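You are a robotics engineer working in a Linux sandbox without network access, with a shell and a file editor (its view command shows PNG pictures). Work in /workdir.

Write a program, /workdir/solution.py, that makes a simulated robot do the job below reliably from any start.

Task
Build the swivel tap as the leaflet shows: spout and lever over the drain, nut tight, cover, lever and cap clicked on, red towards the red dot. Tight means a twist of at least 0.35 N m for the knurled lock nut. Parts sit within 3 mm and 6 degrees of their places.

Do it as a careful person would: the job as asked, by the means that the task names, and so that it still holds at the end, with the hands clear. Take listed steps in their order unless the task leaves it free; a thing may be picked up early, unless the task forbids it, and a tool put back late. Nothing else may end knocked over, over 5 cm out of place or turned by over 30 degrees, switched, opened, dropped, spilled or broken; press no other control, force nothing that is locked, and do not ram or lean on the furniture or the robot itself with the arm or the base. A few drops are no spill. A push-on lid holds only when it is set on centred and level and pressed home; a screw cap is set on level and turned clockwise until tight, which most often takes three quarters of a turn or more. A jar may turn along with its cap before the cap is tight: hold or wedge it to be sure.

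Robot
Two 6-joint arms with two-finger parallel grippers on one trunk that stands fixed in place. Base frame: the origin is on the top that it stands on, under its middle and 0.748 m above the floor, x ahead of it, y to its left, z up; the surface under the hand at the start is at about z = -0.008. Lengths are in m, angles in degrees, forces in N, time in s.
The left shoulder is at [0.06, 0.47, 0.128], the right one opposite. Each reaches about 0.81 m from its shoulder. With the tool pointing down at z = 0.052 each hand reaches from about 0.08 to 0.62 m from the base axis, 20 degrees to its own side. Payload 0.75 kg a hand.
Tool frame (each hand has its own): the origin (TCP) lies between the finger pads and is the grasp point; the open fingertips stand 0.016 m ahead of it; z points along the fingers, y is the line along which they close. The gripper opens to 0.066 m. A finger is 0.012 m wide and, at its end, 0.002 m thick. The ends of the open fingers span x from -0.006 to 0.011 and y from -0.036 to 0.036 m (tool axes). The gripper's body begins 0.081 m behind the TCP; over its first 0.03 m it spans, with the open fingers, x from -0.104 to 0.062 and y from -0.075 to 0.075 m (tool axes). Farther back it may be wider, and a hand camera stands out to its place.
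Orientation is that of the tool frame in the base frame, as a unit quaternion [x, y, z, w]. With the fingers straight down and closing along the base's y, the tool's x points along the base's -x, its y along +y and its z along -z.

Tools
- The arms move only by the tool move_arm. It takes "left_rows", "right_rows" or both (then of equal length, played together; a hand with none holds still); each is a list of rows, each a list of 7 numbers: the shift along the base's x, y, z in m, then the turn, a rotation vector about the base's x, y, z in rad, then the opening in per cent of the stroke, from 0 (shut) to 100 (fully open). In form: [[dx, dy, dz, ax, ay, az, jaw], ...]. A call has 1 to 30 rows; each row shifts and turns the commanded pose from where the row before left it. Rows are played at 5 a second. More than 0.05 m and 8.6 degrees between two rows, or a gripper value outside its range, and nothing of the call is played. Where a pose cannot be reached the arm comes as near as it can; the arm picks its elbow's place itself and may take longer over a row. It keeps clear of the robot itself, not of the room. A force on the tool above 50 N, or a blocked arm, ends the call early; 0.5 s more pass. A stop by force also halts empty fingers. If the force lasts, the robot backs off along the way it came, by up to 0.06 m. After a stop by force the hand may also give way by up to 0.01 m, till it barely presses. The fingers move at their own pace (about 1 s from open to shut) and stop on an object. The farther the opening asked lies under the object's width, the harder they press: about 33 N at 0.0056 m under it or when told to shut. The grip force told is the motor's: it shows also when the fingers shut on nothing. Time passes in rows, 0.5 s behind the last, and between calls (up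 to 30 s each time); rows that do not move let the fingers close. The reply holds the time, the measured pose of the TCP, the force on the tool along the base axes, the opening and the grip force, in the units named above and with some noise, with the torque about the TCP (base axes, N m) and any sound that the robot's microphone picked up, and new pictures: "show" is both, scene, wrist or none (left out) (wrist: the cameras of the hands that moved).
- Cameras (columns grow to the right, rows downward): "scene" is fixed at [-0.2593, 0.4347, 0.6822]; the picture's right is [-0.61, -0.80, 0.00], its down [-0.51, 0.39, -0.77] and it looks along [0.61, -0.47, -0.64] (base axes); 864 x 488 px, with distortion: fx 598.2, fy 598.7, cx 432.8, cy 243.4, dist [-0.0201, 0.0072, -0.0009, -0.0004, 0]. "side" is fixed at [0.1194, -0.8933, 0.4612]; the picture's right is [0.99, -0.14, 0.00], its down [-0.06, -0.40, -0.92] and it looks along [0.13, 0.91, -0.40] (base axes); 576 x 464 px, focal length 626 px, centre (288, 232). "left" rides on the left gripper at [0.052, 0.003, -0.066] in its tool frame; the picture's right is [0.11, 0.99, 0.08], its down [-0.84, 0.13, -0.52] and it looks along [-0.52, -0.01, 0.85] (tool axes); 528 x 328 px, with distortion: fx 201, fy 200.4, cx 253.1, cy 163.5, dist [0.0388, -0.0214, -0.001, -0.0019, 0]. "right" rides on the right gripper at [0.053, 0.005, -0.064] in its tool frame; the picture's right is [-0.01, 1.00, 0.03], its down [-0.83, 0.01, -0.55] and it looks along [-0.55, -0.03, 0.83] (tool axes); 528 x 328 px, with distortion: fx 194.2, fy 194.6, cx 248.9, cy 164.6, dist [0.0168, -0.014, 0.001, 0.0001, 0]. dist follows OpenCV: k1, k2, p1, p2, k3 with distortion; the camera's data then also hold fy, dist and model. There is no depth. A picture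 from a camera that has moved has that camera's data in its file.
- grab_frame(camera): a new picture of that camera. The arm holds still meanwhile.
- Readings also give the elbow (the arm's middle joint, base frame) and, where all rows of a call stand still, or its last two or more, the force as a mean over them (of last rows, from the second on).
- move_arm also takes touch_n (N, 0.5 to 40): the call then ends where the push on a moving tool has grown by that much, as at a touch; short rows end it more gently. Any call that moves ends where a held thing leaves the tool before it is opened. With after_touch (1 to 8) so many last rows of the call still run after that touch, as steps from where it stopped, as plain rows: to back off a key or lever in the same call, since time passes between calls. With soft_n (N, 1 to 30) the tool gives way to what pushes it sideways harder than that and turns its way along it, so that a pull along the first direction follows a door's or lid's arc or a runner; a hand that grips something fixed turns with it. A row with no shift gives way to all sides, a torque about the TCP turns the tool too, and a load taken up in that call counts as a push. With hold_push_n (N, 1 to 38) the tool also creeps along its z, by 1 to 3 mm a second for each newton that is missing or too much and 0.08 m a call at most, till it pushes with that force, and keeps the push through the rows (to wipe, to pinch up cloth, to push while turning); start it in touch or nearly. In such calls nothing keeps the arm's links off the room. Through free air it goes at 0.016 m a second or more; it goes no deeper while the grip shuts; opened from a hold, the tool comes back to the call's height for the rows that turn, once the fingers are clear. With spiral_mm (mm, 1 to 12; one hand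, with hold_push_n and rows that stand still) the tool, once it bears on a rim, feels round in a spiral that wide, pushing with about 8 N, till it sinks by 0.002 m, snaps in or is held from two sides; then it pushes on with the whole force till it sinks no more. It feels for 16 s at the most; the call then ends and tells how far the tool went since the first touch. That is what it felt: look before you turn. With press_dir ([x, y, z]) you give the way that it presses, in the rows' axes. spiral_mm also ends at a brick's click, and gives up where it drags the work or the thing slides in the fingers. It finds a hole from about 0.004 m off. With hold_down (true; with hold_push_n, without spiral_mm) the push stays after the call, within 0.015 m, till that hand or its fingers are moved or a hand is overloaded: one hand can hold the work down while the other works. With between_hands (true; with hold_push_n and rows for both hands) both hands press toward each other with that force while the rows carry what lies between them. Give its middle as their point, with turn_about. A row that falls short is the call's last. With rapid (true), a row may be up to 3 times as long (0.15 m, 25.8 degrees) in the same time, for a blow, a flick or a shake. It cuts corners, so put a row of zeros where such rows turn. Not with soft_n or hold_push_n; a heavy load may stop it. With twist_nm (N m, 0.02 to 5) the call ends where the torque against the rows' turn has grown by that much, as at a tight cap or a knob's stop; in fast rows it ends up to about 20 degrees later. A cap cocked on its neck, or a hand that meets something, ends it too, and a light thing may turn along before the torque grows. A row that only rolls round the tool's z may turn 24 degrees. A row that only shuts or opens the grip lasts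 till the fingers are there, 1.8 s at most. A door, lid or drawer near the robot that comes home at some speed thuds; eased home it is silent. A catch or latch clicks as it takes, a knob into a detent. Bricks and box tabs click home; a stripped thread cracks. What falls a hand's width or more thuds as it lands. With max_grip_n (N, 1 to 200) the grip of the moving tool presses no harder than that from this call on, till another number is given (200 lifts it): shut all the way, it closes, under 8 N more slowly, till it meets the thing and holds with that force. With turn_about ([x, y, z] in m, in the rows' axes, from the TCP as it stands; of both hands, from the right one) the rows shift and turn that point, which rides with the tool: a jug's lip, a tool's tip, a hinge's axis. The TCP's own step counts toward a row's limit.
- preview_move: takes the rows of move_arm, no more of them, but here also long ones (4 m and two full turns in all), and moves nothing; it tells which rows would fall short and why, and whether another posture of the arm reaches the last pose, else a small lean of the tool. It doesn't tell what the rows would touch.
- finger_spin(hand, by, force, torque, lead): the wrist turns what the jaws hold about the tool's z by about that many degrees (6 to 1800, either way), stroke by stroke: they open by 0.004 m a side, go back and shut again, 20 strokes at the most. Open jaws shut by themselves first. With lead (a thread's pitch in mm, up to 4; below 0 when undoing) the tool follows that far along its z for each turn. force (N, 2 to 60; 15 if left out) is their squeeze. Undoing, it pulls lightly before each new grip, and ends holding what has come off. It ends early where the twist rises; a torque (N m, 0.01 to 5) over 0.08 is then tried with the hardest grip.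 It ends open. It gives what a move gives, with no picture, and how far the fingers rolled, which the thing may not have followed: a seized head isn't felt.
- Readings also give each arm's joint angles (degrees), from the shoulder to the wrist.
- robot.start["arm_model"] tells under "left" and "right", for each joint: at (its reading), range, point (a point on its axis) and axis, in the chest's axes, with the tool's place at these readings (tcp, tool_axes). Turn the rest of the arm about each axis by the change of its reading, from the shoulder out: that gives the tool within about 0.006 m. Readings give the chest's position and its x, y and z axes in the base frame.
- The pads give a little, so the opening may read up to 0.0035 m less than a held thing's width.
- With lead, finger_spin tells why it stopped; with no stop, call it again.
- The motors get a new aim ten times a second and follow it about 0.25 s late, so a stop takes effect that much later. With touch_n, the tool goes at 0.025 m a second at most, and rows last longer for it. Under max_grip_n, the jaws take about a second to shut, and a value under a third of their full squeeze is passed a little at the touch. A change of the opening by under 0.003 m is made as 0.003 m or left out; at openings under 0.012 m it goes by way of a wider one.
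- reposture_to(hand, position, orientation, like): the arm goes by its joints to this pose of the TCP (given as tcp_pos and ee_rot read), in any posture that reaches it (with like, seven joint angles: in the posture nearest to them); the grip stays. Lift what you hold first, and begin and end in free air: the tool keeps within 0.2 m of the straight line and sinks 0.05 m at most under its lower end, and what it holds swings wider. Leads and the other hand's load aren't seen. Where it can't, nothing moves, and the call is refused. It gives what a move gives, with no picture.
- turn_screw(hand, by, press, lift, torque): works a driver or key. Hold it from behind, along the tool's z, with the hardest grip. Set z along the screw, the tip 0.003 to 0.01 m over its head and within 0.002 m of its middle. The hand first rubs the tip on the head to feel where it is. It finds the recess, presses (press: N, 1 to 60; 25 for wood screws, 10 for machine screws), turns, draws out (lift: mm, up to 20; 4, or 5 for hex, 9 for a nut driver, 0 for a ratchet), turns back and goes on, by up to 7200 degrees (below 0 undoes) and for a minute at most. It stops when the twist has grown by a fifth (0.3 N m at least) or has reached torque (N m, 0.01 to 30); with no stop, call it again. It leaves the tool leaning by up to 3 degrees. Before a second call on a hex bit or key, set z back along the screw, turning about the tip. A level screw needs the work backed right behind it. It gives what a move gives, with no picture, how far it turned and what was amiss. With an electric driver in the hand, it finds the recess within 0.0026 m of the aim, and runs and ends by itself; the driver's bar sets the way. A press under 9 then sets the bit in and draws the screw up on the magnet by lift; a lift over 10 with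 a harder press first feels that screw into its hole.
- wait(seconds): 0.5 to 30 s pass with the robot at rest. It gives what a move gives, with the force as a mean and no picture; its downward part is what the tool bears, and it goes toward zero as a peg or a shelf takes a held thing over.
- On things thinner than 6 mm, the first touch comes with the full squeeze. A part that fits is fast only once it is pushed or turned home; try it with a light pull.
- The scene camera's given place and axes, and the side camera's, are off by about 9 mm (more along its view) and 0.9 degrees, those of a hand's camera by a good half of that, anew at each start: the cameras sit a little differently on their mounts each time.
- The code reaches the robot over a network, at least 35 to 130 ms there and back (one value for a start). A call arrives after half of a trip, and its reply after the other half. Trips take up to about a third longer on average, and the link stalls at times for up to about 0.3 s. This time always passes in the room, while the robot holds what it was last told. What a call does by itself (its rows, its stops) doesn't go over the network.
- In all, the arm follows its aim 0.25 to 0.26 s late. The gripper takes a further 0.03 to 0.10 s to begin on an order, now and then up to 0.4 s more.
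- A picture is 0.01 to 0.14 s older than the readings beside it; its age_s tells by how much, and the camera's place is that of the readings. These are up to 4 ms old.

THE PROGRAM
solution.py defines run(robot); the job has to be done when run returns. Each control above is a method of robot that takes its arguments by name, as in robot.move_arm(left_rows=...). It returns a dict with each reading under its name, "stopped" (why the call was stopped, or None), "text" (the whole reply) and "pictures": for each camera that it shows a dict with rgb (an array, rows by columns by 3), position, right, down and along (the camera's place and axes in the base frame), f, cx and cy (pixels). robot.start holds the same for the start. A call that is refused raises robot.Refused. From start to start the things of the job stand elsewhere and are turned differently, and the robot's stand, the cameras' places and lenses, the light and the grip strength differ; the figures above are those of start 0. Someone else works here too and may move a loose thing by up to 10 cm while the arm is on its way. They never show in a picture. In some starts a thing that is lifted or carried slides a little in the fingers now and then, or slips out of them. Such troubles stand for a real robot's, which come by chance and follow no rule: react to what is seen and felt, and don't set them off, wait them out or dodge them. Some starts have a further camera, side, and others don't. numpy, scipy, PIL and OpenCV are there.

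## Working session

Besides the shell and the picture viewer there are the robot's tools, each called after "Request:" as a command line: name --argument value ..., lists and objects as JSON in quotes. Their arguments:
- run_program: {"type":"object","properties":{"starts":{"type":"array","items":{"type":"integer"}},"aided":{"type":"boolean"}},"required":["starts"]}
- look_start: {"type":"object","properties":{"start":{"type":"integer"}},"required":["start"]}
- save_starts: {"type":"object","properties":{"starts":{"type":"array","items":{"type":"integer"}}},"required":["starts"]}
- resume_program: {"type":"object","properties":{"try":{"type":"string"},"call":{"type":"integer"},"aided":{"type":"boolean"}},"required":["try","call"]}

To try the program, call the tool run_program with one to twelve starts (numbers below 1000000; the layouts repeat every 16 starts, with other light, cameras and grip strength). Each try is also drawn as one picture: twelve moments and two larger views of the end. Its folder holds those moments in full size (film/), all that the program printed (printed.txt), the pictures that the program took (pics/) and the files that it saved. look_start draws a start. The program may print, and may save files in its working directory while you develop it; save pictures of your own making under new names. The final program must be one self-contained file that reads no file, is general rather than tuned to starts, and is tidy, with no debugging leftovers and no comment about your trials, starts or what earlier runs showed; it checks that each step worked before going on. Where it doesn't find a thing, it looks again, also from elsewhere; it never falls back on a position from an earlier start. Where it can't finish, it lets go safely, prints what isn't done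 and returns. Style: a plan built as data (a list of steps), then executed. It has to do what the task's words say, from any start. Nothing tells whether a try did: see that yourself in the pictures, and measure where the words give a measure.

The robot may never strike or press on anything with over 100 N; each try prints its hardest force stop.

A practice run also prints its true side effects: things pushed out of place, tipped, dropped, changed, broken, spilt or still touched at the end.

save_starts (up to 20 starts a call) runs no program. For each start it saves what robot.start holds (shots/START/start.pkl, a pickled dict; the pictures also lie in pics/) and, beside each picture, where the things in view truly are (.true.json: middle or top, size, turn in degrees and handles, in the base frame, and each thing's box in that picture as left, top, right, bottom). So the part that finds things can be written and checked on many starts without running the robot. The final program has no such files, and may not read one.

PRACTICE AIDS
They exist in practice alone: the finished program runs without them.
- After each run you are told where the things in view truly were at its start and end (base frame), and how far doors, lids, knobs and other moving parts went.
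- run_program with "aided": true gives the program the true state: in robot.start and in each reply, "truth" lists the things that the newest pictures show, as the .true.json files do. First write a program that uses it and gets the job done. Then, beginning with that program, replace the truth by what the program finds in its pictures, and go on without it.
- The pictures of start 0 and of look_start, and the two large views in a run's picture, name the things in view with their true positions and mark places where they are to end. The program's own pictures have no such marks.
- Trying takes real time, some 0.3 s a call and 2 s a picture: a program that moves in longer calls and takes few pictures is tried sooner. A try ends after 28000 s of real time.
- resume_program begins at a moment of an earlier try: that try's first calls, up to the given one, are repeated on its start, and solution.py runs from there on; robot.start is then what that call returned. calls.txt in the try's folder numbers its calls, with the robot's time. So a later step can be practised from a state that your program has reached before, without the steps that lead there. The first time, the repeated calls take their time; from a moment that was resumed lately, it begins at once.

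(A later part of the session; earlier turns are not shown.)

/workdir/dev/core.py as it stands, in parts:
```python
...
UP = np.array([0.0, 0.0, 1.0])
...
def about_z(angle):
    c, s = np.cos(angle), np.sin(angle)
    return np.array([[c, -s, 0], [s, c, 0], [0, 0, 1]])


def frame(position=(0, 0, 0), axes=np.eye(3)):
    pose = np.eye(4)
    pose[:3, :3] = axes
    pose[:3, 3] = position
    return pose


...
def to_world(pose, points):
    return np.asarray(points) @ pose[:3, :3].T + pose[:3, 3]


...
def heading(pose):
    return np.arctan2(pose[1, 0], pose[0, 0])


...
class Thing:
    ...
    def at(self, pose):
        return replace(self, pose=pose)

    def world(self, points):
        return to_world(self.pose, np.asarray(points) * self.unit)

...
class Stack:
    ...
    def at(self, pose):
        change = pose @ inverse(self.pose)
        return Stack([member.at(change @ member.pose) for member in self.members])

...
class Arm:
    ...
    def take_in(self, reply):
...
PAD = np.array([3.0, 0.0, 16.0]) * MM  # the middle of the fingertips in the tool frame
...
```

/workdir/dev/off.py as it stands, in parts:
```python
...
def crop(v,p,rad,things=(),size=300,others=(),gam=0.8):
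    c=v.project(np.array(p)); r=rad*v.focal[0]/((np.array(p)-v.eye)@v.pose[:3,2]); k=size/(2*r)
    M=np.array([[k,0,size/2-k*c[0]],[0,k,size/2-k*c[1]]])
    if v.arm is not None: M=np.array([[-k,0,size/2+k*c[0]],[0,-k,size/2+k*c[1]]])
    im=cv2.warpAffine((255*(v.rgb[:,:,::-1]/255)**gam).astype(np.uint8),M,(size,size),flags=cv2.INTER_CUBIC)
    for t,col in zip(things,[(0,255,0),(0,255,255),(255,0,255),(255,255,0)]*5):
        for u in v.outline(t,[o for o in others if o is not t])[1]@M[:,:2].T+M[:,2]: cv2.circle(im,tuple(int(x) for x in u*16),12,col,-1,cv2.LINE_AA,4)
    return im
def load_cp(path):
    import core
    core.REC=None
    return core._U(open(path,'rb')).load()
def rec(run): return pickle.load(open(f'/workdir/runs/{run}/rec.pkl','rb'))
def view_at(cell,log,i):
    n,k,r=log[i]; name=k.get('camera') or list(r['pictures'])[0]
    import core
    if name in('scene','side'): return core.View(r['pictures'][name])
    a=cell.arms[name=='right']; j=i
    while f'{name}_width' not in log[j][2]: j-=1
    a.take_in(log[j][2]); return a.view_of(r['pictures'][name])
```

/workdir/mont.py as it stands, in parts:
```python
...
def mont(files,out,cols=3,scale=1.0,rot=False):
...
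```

```bash
cd /workdir && cat src/50_calib.py src/55_table.py src/60_cell.py src/70_grasps.py
```

```text
# ---------------------------------------------------------------- calibration

OFFSET_SPREAD = np.array([1.5, 1.0, 1.5, 4.0, 4.0, 4.0]) * DEG


def whitener(covariance):
    return np.linalg.inv(np.linalg.cholesky(covariance))


def carried_over(covariance, pose):
    """The covariance of a step taken in the frame of pose, as one taken in the outer frame."""
    axes = pose[:3, :3]
    change = np.block([[axes, np.cross(pose[:3, 3], axes.T).T], [np.zeros((3, 3)), axes]])
    return change @ covariance @ change.T


class Calibration:
    """The plate's pose and size, joint offsets and camera mounts that explain all sightings."""

    def __init__(self, arms, plate):
        self.arms, self.plate = arms, plate
        self.sightings = []
        self.mounts = {}

    def add_fingers(self, arm, views):
        fit = fit_mount(views, arm.told_mount)
        if fit.share > 0.5:
            arm.mount = inverse(fit.thing.pose)
            covariance = 4 * len(views) * fit.covariance + np.diag(spread(0.15, 0.1) ** 2)
        else:
            arm.mount, covariance = arm.told_mount, np.diag(spread(6, 0.6) ** 2)
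        self.mounts[arm] = arm.mount, whitener(covariance)

    def add_plate(self, view, fit):
        seen = inverse(view.pose) @ fit.thing.pose
        play = carried_over(np.diag(spread(0.3, 0.1) ** 2), inverse(seen))
        self.sightings.append((view.arm, view.joints, seen[:3, 3] / fit.thing.unit, seen[:3, :3],
                               whitener(4 * fit.covariance + play)))

    def solve(self):
        def adopt(values):
            self.plate = Thing(PLATE, frame(values[:3], about_z(values[3])), values[4] * MM)
            for arm, own in zip(self.arms, values[5:].reshape(-1, 15)):
                arm.offsets, arm.shift = own[:6].copy(), own[6:9].copy()
                arm.mount = self.mounts[arm][0] @ step_pose(own[9:])

        def misses(values):
            adopt(values)
            terms = [[(values[4] - 1) / 0.08, values[2] / 0.02]]
            for arm, own in zip(self.arms, values[5:].reshape(-1, 15)):
                terms += [own[:6] / OFFSET_SPREAD, own[6:9] / (3 * MM), self.mounts[arm][1] @ own[9:]]
            for arm, joints, place, axes, weight in self.sightings:
                seen = arm.tool_at(joints) @ arm.mount @ frame(place * self.plate.unit, axes)
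                miss = weight @ pose_step(inverse(seen) @ self.plate.pose)
                terms.append(miss / (1 + miss @ miss / 25) ** 0.3)
            return np.concatenate(terms)

        start = [self.plate.position, [heading(self.plate.pose), self.plate.unit / MM]]
        for arm in self.arms:
            start += [arm.offsets, arm.shift, pose_step(inverse(self.mounts[arm][0]) @ arm.mount)]
        result = least_squares(misses, np.concatenate(start), x_scale=0.01, max_nfev=40)
        adopt(result.x)
        return result


# ---------------------------------------------------------------- free space

POLE = Shape("pole", [], [Tube(58, 0, 85), Tube(30, 85, 500)])
ARM_FOOT = Shape("arm foot", [], [Block((-110, -105, -10), (105, 105, 15)), Tube(75, 0, 130)])


def table_pixels(view):
    """The pixels that have the hue and the brightness of the table top."""
    red, _, blue = np.log(cv2.GaussianBlur(view.rgb, (0, 0), 1.5) + 5).transpose(2, 0, 1)
    bluish = blue - red > np.percentile((blue - red)[view.mask > 0], 90) - 0.2
    return np.float32(bluish & (blue > np.median(blue[bluish & (view.mask > 0)]) - 0.5))


class Table:
    """The table's level, where it is bare and where large things stand that are not parts."""

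    def __init__(self, views, level, known):
        self.level = level
        self.chart = chart = Chart((-0.1, -0.75), (0.8, 0.75), 10 * MM)
        votes = voters = 0
        for view in views:
            pixels = view.project(chart.points(level))
            votes = votes + view.shows(pixels) * view.sample(pixels, table_pixels(view))
            voters = voters + view.shows(pixels)
        bare = votes > 0.35 * voters
        for thing, height in itertools.product(known, (5 * MM, 25 * MM)):
            bare |= thing.distance(chart.points(level + height)) < 30 * MM
        self.spots = chart.points(level)[distance_transform_edt(bare) * chart.pitch > 45 * MM]
        taken = binary_opening(~bare & (chart.places[..., 0] > 0.2), np.ones((4, 4)))
        self.room = (distance_transform_edt(~taken) - distance_transform_edt(taken)).T * chart.pitch

    def distance(self, points):
        """How far points are, seen from above, from the large things."""
        cells = np.moveaxis((points[..., :2] - self.chart.low) / self.chart.pitch, -1, 0)
        return map_coordinates(self.room, cells, order=1, mode="nearest")


# ---------------------------------------------------------------- the work place

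DOWN = np.diag([-1.0, 1.0, -1.0])
SURVEY = [(0.30, 0.45, -90), (0.38, 0.30, 0), (0.26, 0.30, 0), (0.16, 0.30, -90),
          (0.13, 0.20, 0), (0.24, 0.18, -90)]  # x, y and heading of the left hand
PLATE_VIEWS = [(0, 40, 0, 0.40), (0, 20, 25, 0.31), (-70, 20, 0, 0.28), (-140, 25, 0, 0.28),
               (0, 10, 0, 0.27), (140, 25, 0, 0.28), (70, 20, 0, 0.28), (0, 20, -25, 0.31)]


def hand_axes(arm, place, roll, outward=0.0, sideways=0.0):
    """Fingers down over place, rolled and leaning with respect to the line from the shoulder."""
    return arm.bearing(place) @ turn([sideways, -outward, 0]) @ about_z(roll) @ DOWN


def viewpoint(arm, target, axes, distance):
    """The tool pose with these axes whose camera sees target past the fingertips."""
    sight = np.array([-0.2, 0.0, 0.98]) * distance
    return frame(target - axes @ (arm.mount[:3, 3] + sight), axes)


class Cell:
    """The arms and what is known of the things around them."""

    def __init__(self, robot):
        self.robot = robot
        self.arms = [Arm(robot, "left"), Arm(robot, "right")]
        self.stand = [Thing(POLE, frame(), MM)]
        self.stand += [Thing(ARM_FOOT, frame(arm.shoulder * [1, 1, 0]), MM) for arm in self.arms]
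        self.plate = self.table = None
        self.red_side = 1
        self.loose, self.built = [], []

    @property
    def things(self):
        return [self.plate, *self.built, *self.loose]

    def clearance(self, points, but=()):
        """For each set of points, the gap to the nearest known thing."""
        gaps = [thing.distance(points) for thing in self.things + self.stand if thing not in but]
        return np.min(gaps, 0).min(-1)

    def travel(self, arm, goal):
        """Takes the hand to goal: up as far as needed, across and down."""
        start, skin, best = arm.tool, arm.skin(), None
        for height in np.arange(0.09, 0.33, 0.035):
            ends = [arm.within_reach(raised(pose, max(height - pose[2, 3], 0)))
                    for pose in (start, goal)]
            if best and min(map(arm.room, ends)) < -5 * DEG:
                continue
            first, last = map(arm.joints_for, ends)
            path = arm.sweep(first, last, 30 * MM)
            points = np.array([to_world(arm.tool_at(joints), skin) for joints in [first, *path]])
            gaps = np.minimum(self.clearance(points), points[..., 2].min(1) - self.table.level)
            over = np.maximum(self.table.distance(points), points[..., 2] - 0.22).min(1)
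            lack = max(min(22 * MM, 0.8 * gaps[0], 0.8 * gaps[-1]) - gaps.min(), 8 * MM - gaps.min(),
                       min(0, over[0], over[-1]) - 15 * MM - over.min())
            if not best or lack < best[0]:
                best = lack, ends, path
            if lack <= 0:
                break
        _, ends, path = best
        arm.follow(arm.straight(start, ends[0], 20 * MM) + path
                   + arm.straight(ends[1], goal, 20 * MM))

    def park(self, arm):
        goal = frame((0.27, np.sign(arm.shoulder[1]) * 0.46, 0.28), DOWN)
        if length(gap(arm.tool, goal)[:3]) < 30 * MM:
            return
        if self.table:
            self.travel(arm, goal)
        else:
            arm.follow(arm.sweep(arm.joints, arm.joints_for(goal), 30 * MM))

    def other(self, arm):
        return self.arms[arm is self.arms[0]]

    def nearer_arm(self, place):
        return min(self.arms, key=lambda arm: length(arm.shoulder - place))

    def on_axis(self, height):
        """The pose on the tap's axis that many nominal millimetres over the plate."""
        return raised(self.plate.pose, height * self.plate.unit)

    @property
    def top(self):
        """The height of the tap as built so far."""
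        return max(thing.world(UP * thing.shape.height)[2] for thing in [self.plate, *self.built])

    def fixed_views(self):
        names = [name for name in ("scene", "side") if name in self.robot.start["pictures"]]
        return [View(self.robot.grab_frame(camera=name)["pictures"][name]) for name in names]

    def survey(self):
        for arm in self.arms:
            self.park(arm)
        self.fixed = self.fixed_views()
        self.views = []
        self.calibration = calibration = Calibration(self.arms, None)
        for arm in self.arms:
            side, views = np.sign(arm.shoulder[1]), []
            for x, y, yaw in SURVEY:
                goal = frame((x, side * y, 0.26), about_z(side * yaw * DEG) @ DOWN)
                arm.follow(arm.sweep(arm.joints, arm.joints_for(goal), 30 * MM))
                views.append(arm.look())
            calibration.add_fingers(arm, views)
            for view in views:
                arm.correct(view)
            if calibration.plate is None:
                found = [f for f in map(find_plate, self.fixed + views) if f]
                calibration.plate = found[0][0].thing
            middle = calibration.plate.world([-50, 0, 0]) * [1, 1, 0]
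            for roll, outward, sideways, distance in PLATE_VIEWS:
                for more in range(0, 40, 5):
                    axes = hand_axes(arm, middle, roll * DEG, (outward + more) * DEG, sideways * DEG)
                    goal = viewpoint(arm, middle, axes, distance)
                    goal[2, 3] = max(goal[2, 3], 0.19)
                    if arm.room(goal) > 3 * DEG:
                        arm.follow(arm.sweep(arm.joints, arm.joints_for(goal), 30 * MM))
                        views.append(arm.look())
                        break
            self.park(arm)
            self.views += views
        for view in self.views:
            found = find_plate(view)
            if found:
                calibration.add_plate(view, found[0])
        self.result = calibration.solve()
        self.plate = calibration.plate
        for view in self.views:
            view.arm.correct(view)


# ---------------------------------------------------------------- choosing grasps

YAWS = np.arange(24) * 15 * DEG
PITCHES = np.arange(-4, 5) * 10 * DEG
PAD = np.array([3.0, 0.0, 16.0]) * MM  # the middle of the fingertips in the tool frame
RELAY_COST = 6.0


def hold_on(part, yaw, pitch):
    """The tool's pose in the frame of a part that it holds."""
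    axes = about_z(yaw) @ about_y(pitch) @ DOWN
    height = part.shape.grip.tips * part.unit + 5 * MM * abs(np.sin(pitch))
    return frame(UP * height - axes @ PAD, axes)


def opening_for(part):
    return min(part.shape.grip.width * part.unit + 16 * MM, STROKE)


def grasp_costs(cell, arm, part, lift, but=()):
    """For each yaw and pitch, how ill it suits to hold part where it is and lift higher."""
    tools = [part.pose @ hold_on(part, *grasp) for grasp in itertools.product(YAWS, PITCHES)]
    rooms = np.array([min(arm.room(tool), arm.room(raised(tool, lift))) for tool in tools])
    costs = np.full(len(tools), np.inf)
    within = np.flatnonzero(rooms > 2 * DEG)
    if len(within):
        skin = hand_skin(opening_for(part))
        points = np.array([to_world(tools[index], skin) for index in within])
        gaps = np.minimum(cell.clearance(points, but), cell.clearance(points + UP * lift, but))
        gaps = np.minimum(gaps, points[:, skin[:, 2] < -0.05, 2].min(1) - cell.table.level)
        for solid in part.shape.solids:
            if isinstance(solid, Block) and solid.low[0] < -50:
                gaps = np.minimum(gaps, solid.distance(part.local(points)).min(1) * part.unit)
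        crowding = (20 * MM - cell.table.distance(points).min(1)).clip(0) / (15 * MM)
        costs[within] = np.where(gaps > 1 * MM, (8 * MM / gaps.clip(MM)) ** 2, np.inf) + crowding
        costs[within] += 6 * DEG / rooms[within]
    return costs.reshape(len(YAWS), -1) + (PITCHES / np.where(PITCHES > 0, 13 * DEG, 18 * DEG)) ** 2


@dataclass
class Leg:
    """One carry by one arm: the hold at the pick, and the part's pose at the end."""
    cost: float
    arm: Arm
    hold: np.ndarray
    goal: np.ndarray


def best_leg(arm, part, goal, picking, placing):
    """The cheapest grasp by both tables. A round part may arrive turned in any way."""
    total = picking + (placing if part.shape.keyed else placing.min(0))
    row, column = np.unravel_index(total.argmin(), total.shape)
    if not part.shape.keyed:
        goal = goal @ frame(axes=about_z(YAWS[placing[:, column].argmin()] - YAWS[row]))
    return Leg(total[row, column], arm, hold_on(part, YAWS[row], PITCHES[column]), goal)


def relay_spots(cell, part):
    """A few bare places on the table that suit both arms."""
    spots = cell.table.spots
    gaps = np.minimum(cell.clearance(spots[:, None] + UP * 5 * MM, [part]), 0.09)
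    merit = 2 * gaps - np.max([length(spots - arm.shoulder) for arm in cell.arms], 0)
    merit[gaps < 45 * MM] = -np.inf
    for _ in range(6):
        if np.isfinite(merit.max()):
            spot = spots[merit.argmax()]
            merit[length(spots - spot) < 45 * MM] = -np.inf
            yield spot


def next_leg(cell, part, seat, lift):
    """The carry to the seat, or else to a place on the table from which the seat is reached.

    Gives the leg and whether it ends at the seat.
    """
    rise = part.shape.height * part.unit + 25 * MM
    picking = {arm: grasp_costs(cell, arm, part, rise, [part]) for arm in cell.arms}
    placing = {arm: grasp_costs(cell, arm, part.at(seat), lift, [part, *cell.built[-1:]])
               for arm in cell.arms}
    direct = min((best_leg(arm, part, seat, picking[arm], placing[arm]) for arm in cell.arms),
                 key=lambda leg: leg.cost)
    best, least = direct, direct.cost
    floor = sum(min(costs.min() for costs in end.values()) for end in (picking, placing))
    for spot in relay_spots(cell, part) if least > floor + RELAY_COST + 1 else ():
        there = {arm: grasp_costs(cell, arm, part.at(frame(spot)), rise, [part])
                 for arm in cell.arms}
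        for index, yaw in enumerate(YAWS if part.shape.keyed else [0]):
            pose = frame(spot, about_z(yaw))
            skin = part.at(pose).world(part.shape.skin())
            if min(cell.clearance(skin, [part]), cell.table.distance(skin).min()) < 15 * MM:
                continue
            turned = {arm: np.roll(costs, -index, 0) for arm, costs in there.items()}
            onward = min(best_leg(arm, part, seat, turned[arm], placing[arm]).cost
                         for arm in cell.arms)
            for arm in cell.arms:
                leg = best_leg(arm, part, pose, picking[arm], turned[arm])
                if leg.cost + onward + RELAY_COST < least:
                    best, least = leg, leg.cost + onward + RELAY_COST
    if not np.isfinite(least):
        raise Trouble(f"no arm can bring the {part.shape.name} from where it lies")
    return best, best is direct
```

```bash
cd /workdir && cat src/80_handling.py src/90_plan.py; for f in dev/dbg.py dev/aid.py dev/aid2.py dev/off.py; do echo "#### $f"; cat $f; done
```

```text
# ---------------------------------------------------------------- picking and placing

WIDE = (8, 6, 4, 2.5, 1.5)
STANDING = spread((3, 3, 1), (0.05, 0.05, 4))  # the freedom of a part at rest
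HELD = spread((2, 0.5, 1.5), 0.1)  # the freedom of a part that sits firm between the fingers
SLIPPED = spread((4, 0.7, 4), (2, 8, 3))


def measure(cell, view, part):
    """Refines where a resting part is; its height is known better than the picture tells it."""
    others = [thing for thing in cell.things if thing is not part]
    fit = fit_edges([view], part, STANDING, WIDE, others, frame(part.position))
    trace("measure", part, fit)
    if fit.share < 0.42:
        cell.loose.remove(part)
        cell.last_seen = part.position
        raise Trouble(f"the {part.shape.name} is not where it was seen")
    middle = UP * 0.8 * part.shape.height
    sight = fit.thing.world(middle) - view.eye
    part.pose = frame(sight * (part.position - fit.thing.position)[2] / sight[2]) @ fit.thing.pose


def check_load(cell, arm, views):
    """Refines how the held part sits, allowing for a slip where the pictures call for one."""
    if arm.width < 0.6 * arm.load.shape.grip.width * arm.load.unit:
        raise Trouble(f"the {arm.load.shape.name} is not between the fingers")
    held, others = arm.held, [*cell.things, arm.fingers]
    pivot = arm.tool @ frame(PAD * [1, 1, 0.8])
    fit = fit_edges(views, held, HELD, WIDE, others, pivot)
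    if held.shape.keyed:
        fit = fit_edges(views, fit.thing, spread(0.3, (0, 0, 5)), (3, 2, 1.5), others)
    if fit.share < 0.7:
        slips = [pivot @ frame((0, 0, slide), about_y(swing * DEG)) @ inverse(pivot) @ held.pose
                 for slide in (0, 5 * MM) for swing in (0, -10, 10, -22, 22)]
        slipped = max((fit_edges(views, held.at(pose), SLIPPED, WIDE, others, pivot)
                       for pose in slips), key=lambda fit: fit.share)
        trace("  firm", held, fit)
        fit = slipped if slipped.share > fit.share + 0.08 else fit
    trace("load", held, fit, arm)
    if fit.share < 0.35:
        raise Trouble(f"the {arm.load.shape.name} does not sit well between the fingers")
    arm.load.pose = inverse(arm.tool) @ fit.thing.pose


def pick(cell, part, leg):
    arm = leg.arm
    top = part.world(part.shape.skin())[:, 2].max()
    above = top - to_world(part.pose @ leg.hold, PAD)[2] + 6 * MM
    cell.park(cell.other(arm))
    cell.travel(arm, raised(part.pose @ leg.hold, above + 24 * MM))
    measure(cell, arm.look(), part)
    arm.jaw = 100 * opening_for(part) / STROKE
    arm.move(raised(part.pose @ leg.hold, above))
    measure(cell, arm.look(), part)
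    goal = part.pose @ leg.hold
    arm.settle(raised(goal, above), spread((1.5, 1.5, 3), 1.5))
    arm.move(raised(goal, 1 * MM), 6 * MM)
    if gap(goal, arm.tool)[2] > 5 * MM:
        raise Trouble(f"the fingers do not get down beside the {part.shape.name}")
    arm.settle(goal, spread((1, 1, 0.7), 1))
    arm.set_jaw(0)
    trace("closed", gap(goal, arm.tool), arm)
    arm.load = part.at(inverse(arm.tool) @ part.pose)
    arm.load.pose[1, 3] += to_local(leg.hold, [0, 0, 0])[1] - arm.load.position[1]
    cell.loose.remove(part)
    arm.rise(25 * MM)
    check_load(cell, arm, [arm.look()])


def let_go(arm, rise):
    """Opens the fingers and draws them up. Gives the part as it was left."""
    part, arm.load = arm.held, None
    arm.set_jaw(opening_for(part))
    arm.rise(rise)
    arm.jaw = 100.0
    return part


def put_down(cell, arm, goal):
    cell.travel(arm, raised(goal, 25 * MM) @ inverse(arm.load.pose))
    check_load(cell, arm, [arm.look()])
    arm.move(raised(goal, 5 * MM) @ inverse(arm.load.pose), 6 * MM)
    arm.guide([raised(goal, height * MM) for height in (3, 1, 0, -1)], arm.load.pose, -UP)
    arm.ease()
    cell.loose.append(let_go(arm, 50 * MM).at(goal))


# ---------------------------------------------------------------- fitting parts to the tap

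TILT = 8 * DEG
HOVER = 12 * MM
PUSH_LIMIT = 37.0
# how much of the tilt is used, and how far outward and sideways of the axis the part is aimed
APPROACHES = [(1, 0, 0), (0, 0, 0), (1, 0, 1), (1, 0, -1), (0, 1, 0), (0, -1, 0), (1, 0, 0),
              (1, 0, 2), (1, 0, -2)]


@dataclass
class Fitting:
    """Where a part goes, in nominal millimetres over the plate.

    Its mouth, that far over its underside, has to pass a rim of that radius, which is negative
    where the part goes inside it. With push newtons on it, it is home, unless it has to snap.
    """
    shape: Shape
    seat: float
    rim: float
    radius: float
    mouth: float = 0.0
    push: float = 5.0
    snaps: bool = False


def sight_tap(cell, view):
    """Corrects where an arm is thought to be by where its camera sees the plate."""
    hands = [thing for arm in cell.arms if arm.load for thing in (arm.held, arm.fingers)]
    fit = fit_edges([view], cell.plate, spread(1.5, 0), WIDE[1:], cell.built + cell.loose + hands)
    trace("tap", view.arm.name, cell.plate, fit)
    if fit.share > 0.55 and fit.matched > 30:
        view.arm.shift = view.arm.shift + cell.plate.position - fit.thing.position
        view.arm.correct(view)
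    return view


def watch_from_aside(cell, arm, target):
    """Brings the idle hand's camera to where it sees the work of arm from the side."""
    watcher, busy, posts = cell.other(arm), to_world(arm.tool, arm.skin()), []
    for swing, outward, distance in itertools.product(
            range(-40, 41, 20), (48, 38, 28), (0.18, 0.21, 0.25, 0.30)):
        facing = watcher.bearing(target) @ about_z(swing * DEG)
        axes = facing @ about_y(-outward * DEG) @ DOWN
        eye = target - facing @ about_y(25 * DEG)[:, 0] * distance
        goal = frame(eye - axes @ watcher.mount[:3, 3], axes)
        points = to_world(goal, watcher.skin())
        if (watcher.room(goal) > 0 and cell.clearance(points) > 30 * MM
                and cell.table.distance(points).min() > 0
                and length(points[:, None] - busy).min() > 45 * MM):
            behind_finger = (facing[:, 0] @ arm.tool[:3, 1]) ** 4
            posts.append((distance + 0.05 * behind_finger + abs(swing) * 3e-4 - outward * 1e-4, goal))
    trace("posts", len(posts), min([p[0] for p in posts], default=0))
    if posts:
        cell.travel(watcher, min(posts, key=lambda post: post[0])[1])


def inspect(cell, arm):
    check_load(cell, arm, [sight_tap(cell, each.look()) for each in cell.arms])


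def thread_on(arm, fitting, seat, approach):
    """Puts the held part over its rim: low edge first, drawn against the wall, then levelled."""
    unit, radius = arm.load.unit, abs(fitting.radius) * arm.load.unit
    mouth = arm.load.pose @ frame(UP * fitting.mouth * unit)
    outward, sideways, _ = arm.bearing(seat[:3, 3]).T
    rim = (seat[:3, 3] + UP * (fitting.rim - fitting.seat) * unit
           + (approach[1] * outward + approach[2] * sideways) * MM)
    tilt = TILT * approach[0]
    dip = radius * tilt
    toward_wall = outward * np.sign(fitting.radius) * approach[0]
    drawing = toward_wall * (3.5 if fitting.radius > 0 else 1.5)

    def pose(tilted, away, height):
        place = rim - away * toward_wall * min(2.5 * MM, 0.25 * radius) + UP * height
        return frame(place, turn(-sideways * tilt * tilted) @ seat[:3, :3])

    start, shares = pose(1, 1, dip + 2.5 * MM), np.linspace(0, 1, 8)[1:]
    arm.move(start @ inverse(mouth), 5 * MM)
    arm.settle(start, spread((*[0.4 + 35 * radius] * 2, 1.5), 1), mouth)
    trace("over", gap(frame(rim, seat[:3, :3]), arm.tool @ mouth), arm)
    arm.guide([between(start, pose(1, 1, -1 * MM), share) for share in shares], mouth, -0.5 * UP)
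    trace("touch", gap(frame(rim, seat[:3, :3]), arm.tool @ mouth), arm)
    arm.guide([pose(1, 1 - 1.5 * share, -1.5 * MM) for share in shares], mouth,
              np.outer(shares, drawing) - UP)
    trace("slid", gap(frame(rim, seat[:3, :3]), arm.tool @ mouth), arm)
    arm.guide([pose(1 - share, -0.5, -1.5 * MM - dip * share) for share in shares], mouth,
              drawing - 2 * UP)
    trace("level", gap(frame(rim, seat[:3, :3]), arm.tool @ mouth), arm)
    arm.guide([pose(0, 0, -1.5 * MM - dip - 2 * MM * share) for share in shares[::2]], mouth, -2 * UP)
    trace("in", gap(frame(rim, seat[:3, :3]), arm.tool @ mouth), arm)
    return (arm.tool @ mouth)[2, 3] < rim[2] - 2.2 * MM


def work_down(arm, fitting, seat):
    """Leads the held part down its guide, wiggling and pushing harder where it catches."""
    def height():
        return gap(seat, arm.held.pose)[2]

    push, stalls, step = 1.5, 0, 5 * MM
    for _ in range(45):
        before = height()
        near = before < 2 * MM
        aim = max(before - step, min(before, 0) - 1 * MM)
        if stalls and (stalls == 1 or not near):
            swings = np.sin(np.arange(1, 17) * np.pi / 4)
            ways = [about_z(stalls + row // 8 * np.pi / 2)[0] for row in range(16)]
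            twists = min(3 * stalls, 13) * DEG * np.sin(np.arange(1, 17) * np.pi / 8)
            poses = [raised(seat, before - (1 + row / 8) * MM) @ frame(axes=about_z(twist))
                     for row, twist in enumerate(twists)]
            arm.guide(poses, arm.load.pose, min(1 + 0.3 * push, 4) * swings[:, None] * ways - push * UP)
        else:
            arm.guide([raised(seat, level) for level in np.linspace(before, aim, 4)[1:]],
                      arm.load.pose, -push * UP)
        trace("down", float(push), stalls, gap(seat, arm.held.pose), arm)
        stalls = stalls + 1 if before - height() < 1.2 * MM else 0
        limit = max(fitting.push, 12) if height() > 3 * MM else (
            PUSH_LIMIT if fitting.snaps else fitting.push)
        if arm.snapped or height() < -4 * MM or push >= limit and stalls > (0 if near else 7):
            break
        push = np.clip(push + (3 if stalls else 0.5 * (height() - aim) / MM), 1, limit)
    arm.ease()


def is_home(arm, fitting, seat):
    miss = gap(seat, arm.held.pose)
    return arm.snapped or miss[2] < (3 if fitting.snaps else 2) * MM


def draw_off(arm, seat, height):
    """Pulls the held part back up its guide to that height over the seat."""
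    for pull in range(0, 21, 4):
        now = gap(seat, arm.held.pose)[2]
        if now < height - 2 * MM:
            levels = np.linspace(now, height, int((height - now) / (4 * MM)) + 4)[1:]
            arm.guide([raised(seat, level) for level in levels], arm.load.pose, pull * UP)
    arm.ease()


def fetch(cell, shape, seat):
    """Picks the part up in a hold that suits its seat, setting it down on the way if need be."""
    for _ in range(4):
        part = locate(cell, shape)
        leg, direct = next_leg(cell, part, seat, cell.top + HOVER - seat[2, 3])
        trace("==", part, leg.arm.name, leg.cost, direct, float(np.arcsin(leg.hold[2, 0]) / DEG))
        pick(cell, part, leg)
        if direct:
            return leg.arm, leg.goal
        put_down(cell, leg.arm, leg.goal)
    raise Trouble(f"the {shape.name} does not come to lie well for the tap")


def put_on(cell, fitting):
    seat = cell.on_axis(fitting.seat)
    if fitting.shape is CAP and cell.red_side < 0:
        seat = seat @ frame(axes=about_z(np.pi))
    arm, seat = fetch(cell, fitting.shape, seat)
    hover = raised(seat, cell.top + HOVER - seat[2, 3])
    cell.travel(arm, arm.within_reach(hover @ inverse(arm.load.pose)))
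    watch_from_aside(cell, arm, cell.on_axis(fitting.rim)[:3, 3])
    arm.snapped = False
    for approach in APPROACHES:
        inspect(cell, arm)
        trace("checkpoint", cell, fitting.seat, seat)
        entered = thread_on(arm, fitting, seat, approach)
        for _ in range(2 * entered):
            work_down(arm, fitting, seat)
            inspect(cell, arm)
            trace("home?", gap(seat, arm.held.pose), arm.snapped)
            if is_home(arm, fitting, seat):
                cell.built.append(arm.held.at(seat))
                let_go(arm, cell.top + HOVER - to_world(arm.tool, PAD)[2])
                return
        draw_off(arm, seat, (fitting.rim - fitting.mouth - fitting.seat + 8) * cell.plate.unit)
    raise Trouble(f"the {fitting.shape.name} does not go onto its seat")


# ---------------------------------------------------------------- the lock nut

TIGHT = 0.55  # N m over the running twist; well over what is asked, as the reading is rough
PITCH = 1.5


def over_axis(cell, arm, tips, roll):
    """The upright tool on the tap's axis, its fingertips at that height, its wrist at that roll."""
    tool = frame(cell.on_axis(tips)[:3, 3] + UP * PAD[2], DOWN)
    tool = arm.within_reach(tool)
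    return tool @ frame(axes=about_z(roll - arm.joints_for(tool)[5]))


def tighten(cell, fitting):
    nut, arm = cell.built[-1], cell.nearer_arm(cell.plate.position)
    cell.park(cell.other(arm))
    first = JOINT_LOW[5] + 6 * DEG
    cell.travel(arm, over_axis(cell, arm, fitting.rim + 25, first))
    running, turned, slipped = [], 0.0, 0.0
    for _ in range(6):
        tips = max(fitting.seat + 1.5 - PITCH * turned / (2 * np.pi), fitting.seat - 3)
        grip = over_axis(cell, arm, tips, first)
        arm.follow(arm.sweep(arm.joints, np.r_[arm.joints[:5], first], 30 * MM))
        arm.move(grip, 6 * MM)
        arm.settle(grip, spread(0.9, 0.7))
        arm.set_jaw(0)
        trace("shut", gap(grip, arm.tool), arm)
        if abs(arm.width - 0.96 * nut.shape.grip.width * nut.unit) > 3.5 * MM:
            raise Trouble("the fingers do not close on the lock nut")
        roll = twist = 0.0
        while roll < -2 * first - 30 * DEG and twist < TIGHT and slipped < 90 * DEG:
            stride = (30 if twist < 0.15 else 7) * DEG
            rolls = np.minimum(roll + np.arange(1, 6) * 7.5 * DEG, roll + stride)
            arm.guide([grip @ frame(axes=about_z(angle)) for angle in rolls], np.eye(4), -3 * UP)
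            roll, turned = roll + stride, turned + stride
            running += [arm.torque[2]] * (len(running) < 10)
            twist = arm.torque[2] - min(np.median(running), 0.2)
            slipped += stride * (twist > 0.4)
            trace("turn", round(turned / DEG), float(twist), gap(grip, arm.tool)[:3].round(4), arm)
        arm.ease()
        arm.set_jaw(opening_for(nut))
        if twist >= TIGHT or slipped >= 90 * DEG:
            nut.pose = cell.on_axis(96.2)
            arm.rise(cell.top + HOVER - to_world(arm.tool, PAD)[2])
            arm.jaw = 100.0
            return
    raise Trouble("the lock nut does not get tight")


# ---------------------------------------------------------------- the plan

LOWER_RING = Fitting(RING, seat=36, rim=102.5, radius=20)
SWIVEL = Fitting(SPOUT, seat=44, rim=102.5, radius=20)
UPPER_RING = Fitting(RING, seat=84, rim=102.5, radius=20)
VALVE = Fitting(CARTRIDGE, seat=74, rim=102.5, radius=-15, push=17)
LOCK = Fitting(NUT, seat=100.5, rim=119.6, radius=10.7, mouth=12.2, push=3)
DOME = Fitting(COVER, seat=92, rim=111.3, radius=23, snaps=True)
HANDLE = Fitting(LEVER, seat=119.8, rim=134, radius=4.5, snaps=True)
INDEX = Fitting(CAP, seat=141.8, rim=147, radius=4, snaps=True)

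PLAN = [
    ("slide the first ring onto the body", put_on, LOWER_RING),
    ("slide the spout on, over the drain", put_on, SWIVEL),
    ("slide the second ring on", put_on, UPPER_RING),
    ("set the cartridge in, its lug in the notch", put_on, VALVE),
    ("set the lock nut on its thread", put_on, LOCK),
    ("tighten the lock nut", tighten, LOCK),
    ("put the cover on", put_on, DOME),
    ("put the lever on, over the drain", put_on, HANDLE),
    ("put the cap on, red towards the red dot", put_on, INDEX),
]


def recover(cell):
    for arm in cell.arms:
        arm.ease()
        if arm.load and arm.width > 5 * MM:
            raise KeyError("holding")
        arm.load = None
        arm.set_jaw(STROKE)
        arm.rise(max(0.19 - arm.tool[2, 3], 0))


#### dev/dbg.py
import pickle, time, os
np.set_printoptions(precision=4,suppress=True,linewidth=200)
REC=None
class Rec:
    """records every call"""
    def __init__(s,robot):
        global REC; REC=s
        s._r=robot; s.start=robot.start; s.Refused=robot.Refused; s.log=[('start',{},robot.start)]; s.truth=robot.start.get('truth') or []; s.n0=0
    def __getattr__(s,n):
        def f(**k):
            assert len(s.log)<1400,'too many calls'
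            r=getattr(s._r,n)(**k); s.log.append((n,k,r))
            if r.get('truth'): s.truth=r['truth']
            e=' | '.join(l for l in r['text'].split('\n') if not l.startswith(('left_','right_','chest','time_s','taken')) and 'joints allow' not in l and 'mean' not in l)
            if e: print(f'   [{s.count()}]>>',e[:400])
            return r
        return f
    def count(s): return s.n0+len(s.log)-1
    def save(s): pickle.dump(s.log,open('rec.pkl','wb'))
OFFS={'chrome spout':54.2,'tap lever':31.6,'tap cartridge':1.8}
def true_pose(t,unit):
    R=about_z((t['yaw']+90)*DEG); p=np.array(t['centre'])+R[:,0]*OFFS.get(t['name'],0)*unit; p[2]=t['foot_top_z'][0]
    return frame(p,R)
SHAPES={'slide ring':RING,'chrome spout':SPOUT,'tap cartridge':CARTRIDGE,'knurled lock nut':NUT,'dome cover':COVER,'tap lever':LEVER,'index cap':CAP}
def true_things(truth,unit): return [Thing(SHAPES[t['name']],true_pose(t,unit),unit) for t in truth if t['name'] in SHAPES]
def six(g): return '[%.1f %.1f %.1f | %.1f %.1f %.1f]'%tuple(g/spread(1,1))
def truth_of(thing):
    L=[t for t in (REC.truth if REC else []) if SHAPES.get(t['name']) is thing.shape]
    if not L: return ''
    t=min(L,key=lambda t:length(true_pose(t,thing.unit)[:3,3]-thing.position)); P=true_pose(t,thing.unit)
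    return 'true-est %s yaw %.0f tilt %s'%(np.round((P[:3,3]-thing.position)/MM),wrap(heading(P)-heading(thing.pose))/DEG*thing.shape.keyed,t['tilt'])
def trace(*a):
    o=[]
    for i,x in enumerate(a):
        if isinstance(x,Fit): o.append(f'{six(gap(a[i-1].pose,x.thing.pose))} {x.share:.2f}/{x.shown} lean {lean(x.thing.pose)/DEG:.1f} {truth_of(x.thing)}')
        elif isinstance(x,Thing): o.append(x.shape.name)
        elif isinstance(x,Arm): o.append(f'{x.name[0]} w{x.width*1000:.1f} g{x.squeeze:.0f} F{np.round(x.force)}')
        elif isinstance(x,np.ndarray) and x.shape==(6,): o.append(six(x))
        elif isinstance(x,float): o.append('%.3g'%x)
        else: o.append(str(x))
    print(f'[{REC.count() if REC else 0}]',*o)
class _P(pickle.Pickler):
    def persistent_id(s,o):
        if isinstance(o,Rec): return 'REC'
        if isinstance(o,(Shape,type)):
            for k,v in globals().items():
                if v is o and (isinstance(o,Shape) or o.__module__==Shape.__module__): return k
class _U(pickle.Unpickler):
    def persistent_load(s,k): return globals()[k]
def checkpoint(cell,*more,quiet=False):
    keep=cell.views,cell.fixed; cell.views=cell.fixed=[]; cell.result=None
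    _P(open(f'cp_{REC.count()}.pkl','wb')).dump((cell,more,REC.count(),list(REC.start['pictures']))); cell.views,cell.fixed=keep
    print('checkpoint',REC.count(),more[0])
def restore():
    import base64,io,zlib
    cell,more,REC.n0,names=_U(io.BytesIO(zlib.decompress(base64.b64decode(STATE)))).load(); REC.start=dict(REC.start,pictures=dict.fromkeys(names)); return cell,more
STATE=None
#### dev/aid.py
SEATS=[(RING,36,102.5),(SPOUT,44,102.5),(RING,84,102.5),(CARTRIDGE,74,102.5),(NUT,96,134),(COVER,92,134),(LEVER,120,134),(CAP,142,148)]
def begin(r):
    if STATE: c,(i,)=restore(); return c,i
    c=Cell(r); c.survey(); u=c.plate.unit; T={}
    for e in r.log:
        for t in e[2].get('truth') or []: T[(t['name'],tuple(np.round(t['centre'][:2],2)))]=t
    c.loose=true_things(T.values(),u); lev=c.plate.position[2]-PLATE_THICKNESS*u
    for t in c.loose: t.pose[2,3]=lev
    c.table=Table(c.views,lev,c.things); print(len(c.loose),c.plate.position,u)
    for t in c.loose:
        f=fit_edges(c.views,t,spread((5,5,0),(0,0,3)),(4,3,2,1.5),[o for o in c.things if o is not t]); trace('init',t,f); t.pose=f.thing.pose
    return c,0
def truly(c,msg=''):
    REC.grab_frame(camera='scene'); u=c.plate.unit
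    for t in REC.truth:
        if t['name'] in SHAPES:
            P=true_pose(t,u)
            if length(P[:2,3]-c.plate.position[:2])<.03 and (msg or P[2,3]>.06 and 'ring' not in t['name']): print('   TRUE',t['name'],(P[:3,3]/MM).round(1),'z',round(c.plate.local(P[:3,3])[2],1),'yaw',round(wrap(heading(P)-heading(c.plate.pose))/DEG),'tilt',t['tilt'])
_measure=measure
def measure(cell,view,part):
    f=fit_edges([view],part,FLAT,(8,6,4,2.5,1.5))
    if f.share<.4:
        REC.grab_frame(camera='scene'); P=min([t for t in true_things(REC.truth,part.unit) if t.shape is part.shape],key=lambda t:length(t.position-part.position)).pose
        P[2,3]=cell.table.level; part.pose=P; print('MOVED'); raise KeyError
    _measure(cell,view,part)
def observe(c,o,p,d=0.19,out=48):
    g=raised(viewpoint(o,p,hand_axes(o,p,0,out*DEG),d),-0.03)
    o.follow(o.sweep(o.joints,o.joints_for(g@frame((0,0,-0.04))),0.03)); o.move(g)
def snap(o,p,name,rad=0.04,size=360):
    v=o.look(); c=v.project(np.array(p)); r=rad*v.focal[0]/((np.array(p)-v.eye)@v.pose[:3,2]); k=size/(2*r)
    M=np.array([[-k,0,size/2+k*c[0]],[0,-k,size/2+k*c[1]]]) if v.pose[2,1]>0 else np.array([[k,0,size/2-k*c[0]],[0,k,size/2-k*c[1]]])
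    cv2.imwrite(f'snap_{REC.count():03d}_{name}.png',cv2.warpAffine((255*(v.rgb[:,:,::-1]/255)**.7).astype(np.uint8),M,(size,size),flags=cv2.INTER_CUBIC)); return v
#### dev/aid2.py
import traceback
_trace=trace
def trace(*a):
    if a[0]=='checkpoint':
        if I[1]: checkpoint(a[1],I[0],a[3].round(5).tolist(),quiet=True); I[1]=0
    else: _trace(*a)
I=[0,0]
def locate(cell,shape):
    L=[t for t in cell.loose if t.shape is shape]
    if L: return L[0]
    for a in cell.arms: cell.park(a)
    T=[]
    for n in ['scene','left','right']+['side']*('side' in REC.start['pictures']): REC.grab_frame(camera=n); T+=REC.truth
    for t in T:
        if SHAPES.get(t['name']) is shape:
            P=true_pose(t,cell.plate.unit)
            if all(length(P[:3,3]-b.position)>.007 for b in cell.built):
                print('FOUND',t)
                if t['tilt']>5 or P[2,3]>cell.table.level+.006: raise KeyError('tipped')
                P[2,3]=cell.table.level; cell.loose.append(Thing(shape,P,cell.plate.unit)); return cell.loose[-1]
    raise KeyError('not found')
measure=_measure
def run(robot):
    r=Rec(robot); t0=time.time()
    try:
        c,i0=begin(r)
        for i,(name,do,f) in list(enumerate(PLAN))[i0:LAST]:
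            checkpoint(c,i); I[:]=i,1
            for k in range(4):
                try: do(c,f); print('DONE',name,r.count(),round(time.time()-t0)); break
                except Trouble as e: print('TROUBLE',name,e); recover(c)
            else: break
        for a in c.arms: c.park(a)
    except KeyError as e: print('GAVE UP',e)
    except Exception: print(traceback.format_exc())
    finally: r.save()
    print('.'*3000); truly(c)
LAST=99
#### dev/off.py
import sys,pickle,glob,json,numpy as np,cv2
sys.path.insert(0,'/workdir'); sys.path.insert(0,'/workdir/dev')
from mont import mont
from scipy.spatial.transform import Rotation as Rot
np.set_printoptions(precision=4,suppress=True,linewidth=200)
def pics(run):
    f=glob.glob(f'/workdir/runs/{run}*/log.pkl')[0]
    return [e[1] for e in pickle.load(open(f,'rb')) if e[0]=='pic']
def bgr(p): return np.ascontiguousarray(p['rgb'][:,:,::-1])
def KD(p): return np.array([[p['f'],0,p['cx']],[0,p.get('fy',p['f']),p['cy']],[0,0,1]]),np.array(p.get('dist',np.zeros(5)),float)
def pose(p): return np.array([p['right'],p['down'],p['along']]).T,np.array(p['position'])
class End(Exception): pass
class Replay:
    class Refused(Exception): pass
    def __init__(s,run): s.log=pickle.load(open(glob.glob(f'/workdir/runs/{run}/rec.pkl')[0],'rb')); s.start=s.log[0][2]; s.i=0
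    def __getattr__(s,n):
        def f(**k):
            s.i+=1
            if s.i>=len(s.log) or s.log[s.i][0]!=n: raise End(f'diverged at {s.i}')
            return s.log[s.i][2]
        return f
def closeups(run):
    from core import View
    pp,unit,o=pickle.load(open(f'/workdir/runs/{run}/close.pkl','rb')); out=[]
    for n,P,d in o:
        v=View.__new__(View); vars(v).update(d); out.append((n,P,v))
    return pp,unit,out
def crop(v,p,rad,things=(),size=300,others=(),gam=0.8):
    c=v.project(np.array(p)); r=rad*v.focal[0]/((np.array(p)-v.eye)@v.pose[:3,2]); k=size/(2*r)
    M=np.array([[k,0,size/2-k*c[0]],[0,k,size/2-k*c[1]]])
    if v.arm is not None: M=np.array([[-k,0,size/2+k*c[0]],[0,-k,size/2+k*c[1]]])
    im=cv2.warpAffine((255*(v.rgb[:,:,::-1]/255)**gam).astype(np.uint8),M,(size,size),flags=cv2.INTER_CUBIC)
    for t,col in zip(things,[(0,255,0),(0,255,255),(255,0,255),(255,255,0)]*5):
        for u in v.outline(t,[o for o in others if o is not t])[1]@M[:,:2].T+M[:,2]: cv2.circle(im,tuple(int(x) for x in u*16),12,col,-1,cv2.LINE_AA,4)
    return im
def load_cp(path):
    import core
    core.REC=None
    return core._U(open(path,'rb')).load()
def rec(run): return pickle.load(open(f'/workdir/runs/{run}/rec.pkl','rb'))
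def view_at(cell,log,i):
    n,k,r=log[i]; name=k.get('camera') or list(r['pictures'])[0]
    import core
    if name in('scene','side'): return core.View(r['pictures'][name])
    a=cell.arms[name=='right']; j=i
    while f'{name}_width' not in log[j][2]: j-=1
    a.take_in(log[j][2]); return a.view_of(r['pictures'][name])
```

```bash
cd /workdir && cat dev/t25.py dev/t24.py; cat mont.py; tail -30 runs/029_start10/printed.txt | cut -c1-250; ls runs runs/029_start10; tail -12 solution.py | cut -c1-200
```

```text
from off import *
from core import *
class R: pass
U=[1.069,1.040,0.964,1.078,0.930,0.937,1.003,0.968,1.041,0.994,0.930,0.999,0.943,0.980,1.021,1.048]
for s in range(32):
    r=R(); r.start=pickle.load(open(f'/workdir/shots/{s}/start.pkl','rb')); c=Cell(r); unit=U[s%16]*MM
    F=[f for f in (find_plate(View(r.start['pictures'][n]),unit) for n in ('scene','side') if n in r.start['pictures']) if f]
    if not F: print(s,'no plate'); continue
    P=F[0][0].thing.pose; g=frame((*P[:2,3],102*unit+.016),DOWN)
    print(s,P[:2,3].round(3),round(heading(P)/DEG),[(round(a.joints_for(g)[2]/DEG),round(length(g[:3,3]+UP*.2-a.shoulder),3)) for a in c.arms])
from off import *
from core import *
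import core
ims=[]
for run,cp,base,pairs in (('019_start10',390,369,[(387,391),(411,410)]),('023_start10',None,405,[(418,417)]),('024_start10',444,422,[(459,458)]),('025_start10',442,422,[(438,443),(457,456)])):
  for own,obs in pairs:
    c=load_cp(f'/workdir/runs/{run}/cp_{cp}.pkl' if cp else '/workdir/runs/019_start10/cp_390.pkl')[0]; L=rec(run)
    vo=view_at(c,L,obs-base); v=view_at(c,L,own-base); a=v.arm; out=[]
    for w in (v,vo):
        oth=c.built+c.loose+[a.held]; piv=raised(c.plate.pose,.1)
        f=fit_edges([w],c.plate,spread(2,.02),(6,4,2.5,1.5),oth,piv); d=c.plate.position-f.thing.position; w.arm.shift=w.arm.shift+d; w.arm.correct(w)
        top=Stack([c.plate]+c.built); f2=fit_edges([w],Stack(c.built[::-1][:3]),spread(.3,.02),(2.5,1.5),[a.held]+c.built[:-3],piv)
        out+=[(d/MM).round(1),round(f.share,2),f.shown,((f2.thing.pose-c.built[-1].pose)[:3,3]/MM).round(1),round(f2.share,2)]
    print(run,own,*out)
    h=a.held
    if own>obs:
        f=fit_edges([v,vo],h,spread(3,3),(8,6,4,2.5,1.5,1.5),c.things,a.tool@frame(PAD*[1,1,.7])); print('   held',c.plate.local(h.position).round(1),'->',c.plate.local(f.thing.position).round(1),round(lean(f.thing.pose)/DEG,1),round(f.share,2)); h=f.thing
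    ims.append(crop(vo,c.plate.world([0,0,100]),.06,[h,c.plate]+c.built,500,c.things+[h]))
mont(ims,'/workdir/pics/m.png',3)
import sys, cv2, numpy as np
def mont(files,out,cols=3,scale=1.0,rot=False):
    ims=[cv2.imread(f) if isinstance(f,str) else f for f in files]
    if rot: ims=[cv2.rotate(i,cv2.ROTATE_180) for i in ims]
    ims=[cv2.resize(i,None,fx=scale,fy=scale,interpolation=cv2.INTER_CUBIC if scale>1 else cv2.INTER_AREA) for i in ims]
    for f,i in zip(files,ims):
        if isinstance(f,str): cv2.putText(i,f.split('/')[-1][:-4],(3,12),0,0.45,(0,255,255),1)
    h=max(i.shape[0] for i in ims); w=max(i.shape[1] for i in ims)
    rows=(len(ims)+cols-1)//cols
    M=np.zeros((rows*h,cols*w,3),np.uint8)
    for k,i in enumerate(ims): M[k//cols*h:k//cols*h+i.shape[0],k%cols*w:k%cols*w+i.shape[1]]=i
    cv2.imwrite(out,M)
if __name__=='__main__':
    mont(sys.argv[4:],'/workdir/pics/m.png',int(sys.argv[1]),float(sys.argv[2]),sys.argv[3]=='r')
checkpoint 471 8
[471] == cap right 2.43 True 10
[475] measure cap [0.4 0.4 2.3 | -0.0 -0.0 0.2] 0.79/53 lean 0.0 true-est [-1. -2. -1.] yaw -1 tilt 0
[477] measure cap [0.4 0.7 2.5 | -0.0 -0.0 -1.3] 0.74/53 lean 0.0 true-est [-2. -2. -1.] yaw -0 tilt 0
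[483] closed [-1.1 -0.4 -0.2 | -0.3 0.2 0.1] r w16.6 g31 F[-1.  1.  0.]
[485] load cap [0.2 1.1 3.4 | -0.0 -0.0 1.8] 0.73/33 lean 0.3 true-est [ -1.  -3. -30.] yaw -2 tilt 0 r w16.6 g31 F[ 0. -1.  0.]
[487] posts 31 0.218
[490] tap left plate [0.2 0.5 0.7 | -0.0 0.0 0.0] 0.90/189 lean 0.0 
[491] tap right plate [-0.2 -0.4 -1.0 | -0.0 -0.0 0.0] 0.82/107 lean 0.0 
[491]   firm cap [-0.6 -0.3 -1.1 | -0.0 -0.0 -0.4] 0.57/87 lean 0.1 true-est [ 1. -5. -3.] yaw -2 tilt 0
[491] load cap [0.8 2.0 -0.8 | 16.2 -1.6 -0.5] 0.81/83 lean 16.4 true-est [ 0. -7. -4.] yaw -2 tilt 0 r w16.6 g31 F[-4. -7. -3.]
checkpoint 491 8
TROUBLE put the cap on, red towards the red dot the right arm cannot reach [0.325 0.029 0.157]
GAVE UP 'holding'
..........................................................................................................................................................................................................................................................
   TRUE tap cartridge [329.6  33.7  69. ] z 73.6 yaw -3 tilt 0
   TRUE knurled lock nut [330.  34.  90.] z 96.1 yaw 65 tilt 0
   TRUE dome cover [330.  34.  86.] z 91.8 yaw 29 tilt 0
   TRUE tap lever [329.2  33.4 113. ] z 120.7 yaw 0 tilt 0
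   TRUE index cap [331.  31. 148.] z 158.2 yaw -2 tilt 0
runs:
002_start0
003_start0
005_start0
006_start0
006_start5
007_start0
008_start0
009_start11
009_start14
010_start10
011_start10
012_start10
013_start10
014_start10
015_start10
016_start10
017_start10
018_start10
019_start10
020_start10
021_start10
022_start10
023_start10
024_start10
025_start10
026_start10
027_start10
028_start10
029_start10

runs/029_start10:
calls.txt
cp_471.pkl
cp_491.pkl
film
film.png
pics
printed.txt
rec.pkl
solution.py
    finally: r.save()
    print('.'*3000); truly(c)
LAST=99
def run(robot,_run=run):
    global begin
    def b(r):
        c,(i,)=restore()
        for a in c.arms: a.snapped=False
        for t in c.loose: t.pose[2,3]=c.table.level
        return c,8
    begin=b; _run(robot)
STATE= b'eJzU3HvYrXdd3/lAEqCoLSCltCKm0KvFSsI+5LQB+4gRUg2Eg7SCwoSdZIcdJ2THnR0C2HYyKCevDVLZonJVVEAGrWRQYECLPlG0ooNWKSeHjsBaFNaCVqQernoa53nW+rw+N7+7CXrNdHp18ofbF9nZeZ7797vfz8pa9+972znfe5/7nbX562Gnz7ns2A0
```

```bash
cd /workdir/dev && cat > t26.py <<'E'
from off import *
from core import *
c=load_cp('/workdir/runs/029_start10/cp_491.pkl')[0]; L=rec('029_start10'); c0=load_cp('/workdir/runs/029_start10/cp_471.pkl')[0]
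cap=c0.loose[0]; print(cap.pose, cap.unit)
for e in L:
    for t in e[2].get('truth') or []:
        if t['name']=='index cap': T=t
print(T)
ims=[]
for i in (475,477,485,491,490):
    v=view_at(c0 if i<490 else c,L,i-471); a=v.arm
    if i<480: t=cap
    else:
        if i==490: c.arms[1].take_in(L[487-471][2]) if 'right_width' in L[487-471][2] else None
        ar=(c0 if i<490 else c).arms[1]
        t=cap.at(frame(to_world(ar.tool,PAD)-UP*.0028,about_z(heading(cap.pose) if i<490 else heading(c.plate.pose))))
    ims.append(crop(v,t.world([0,0,5]),.02,[],400)); ims.append(crop(v,t.world([0,0,5]),.02,[t],400))
mont(ims,'/workdir/pics/m.png',4)
E
python3 t26.py
```

```text
[[ 0.9379 -0.347   0.      0.2006]
 [ 0.347   0.9379  0.0005 -0.1872]
 [-0.0002 -0.0005  1.     -0.0091]
 [ 0.      0.      0.      1.    ]] 0.0009339736489718783
{'name': 'index cap', 'centre': [0.331, 0.031, 0.153], 'size': [0.018, 0.018, 0.009], 'yaw': -101.0, 'tilt': 0, 'foot_top_z': [0.148, 0.157]}
```

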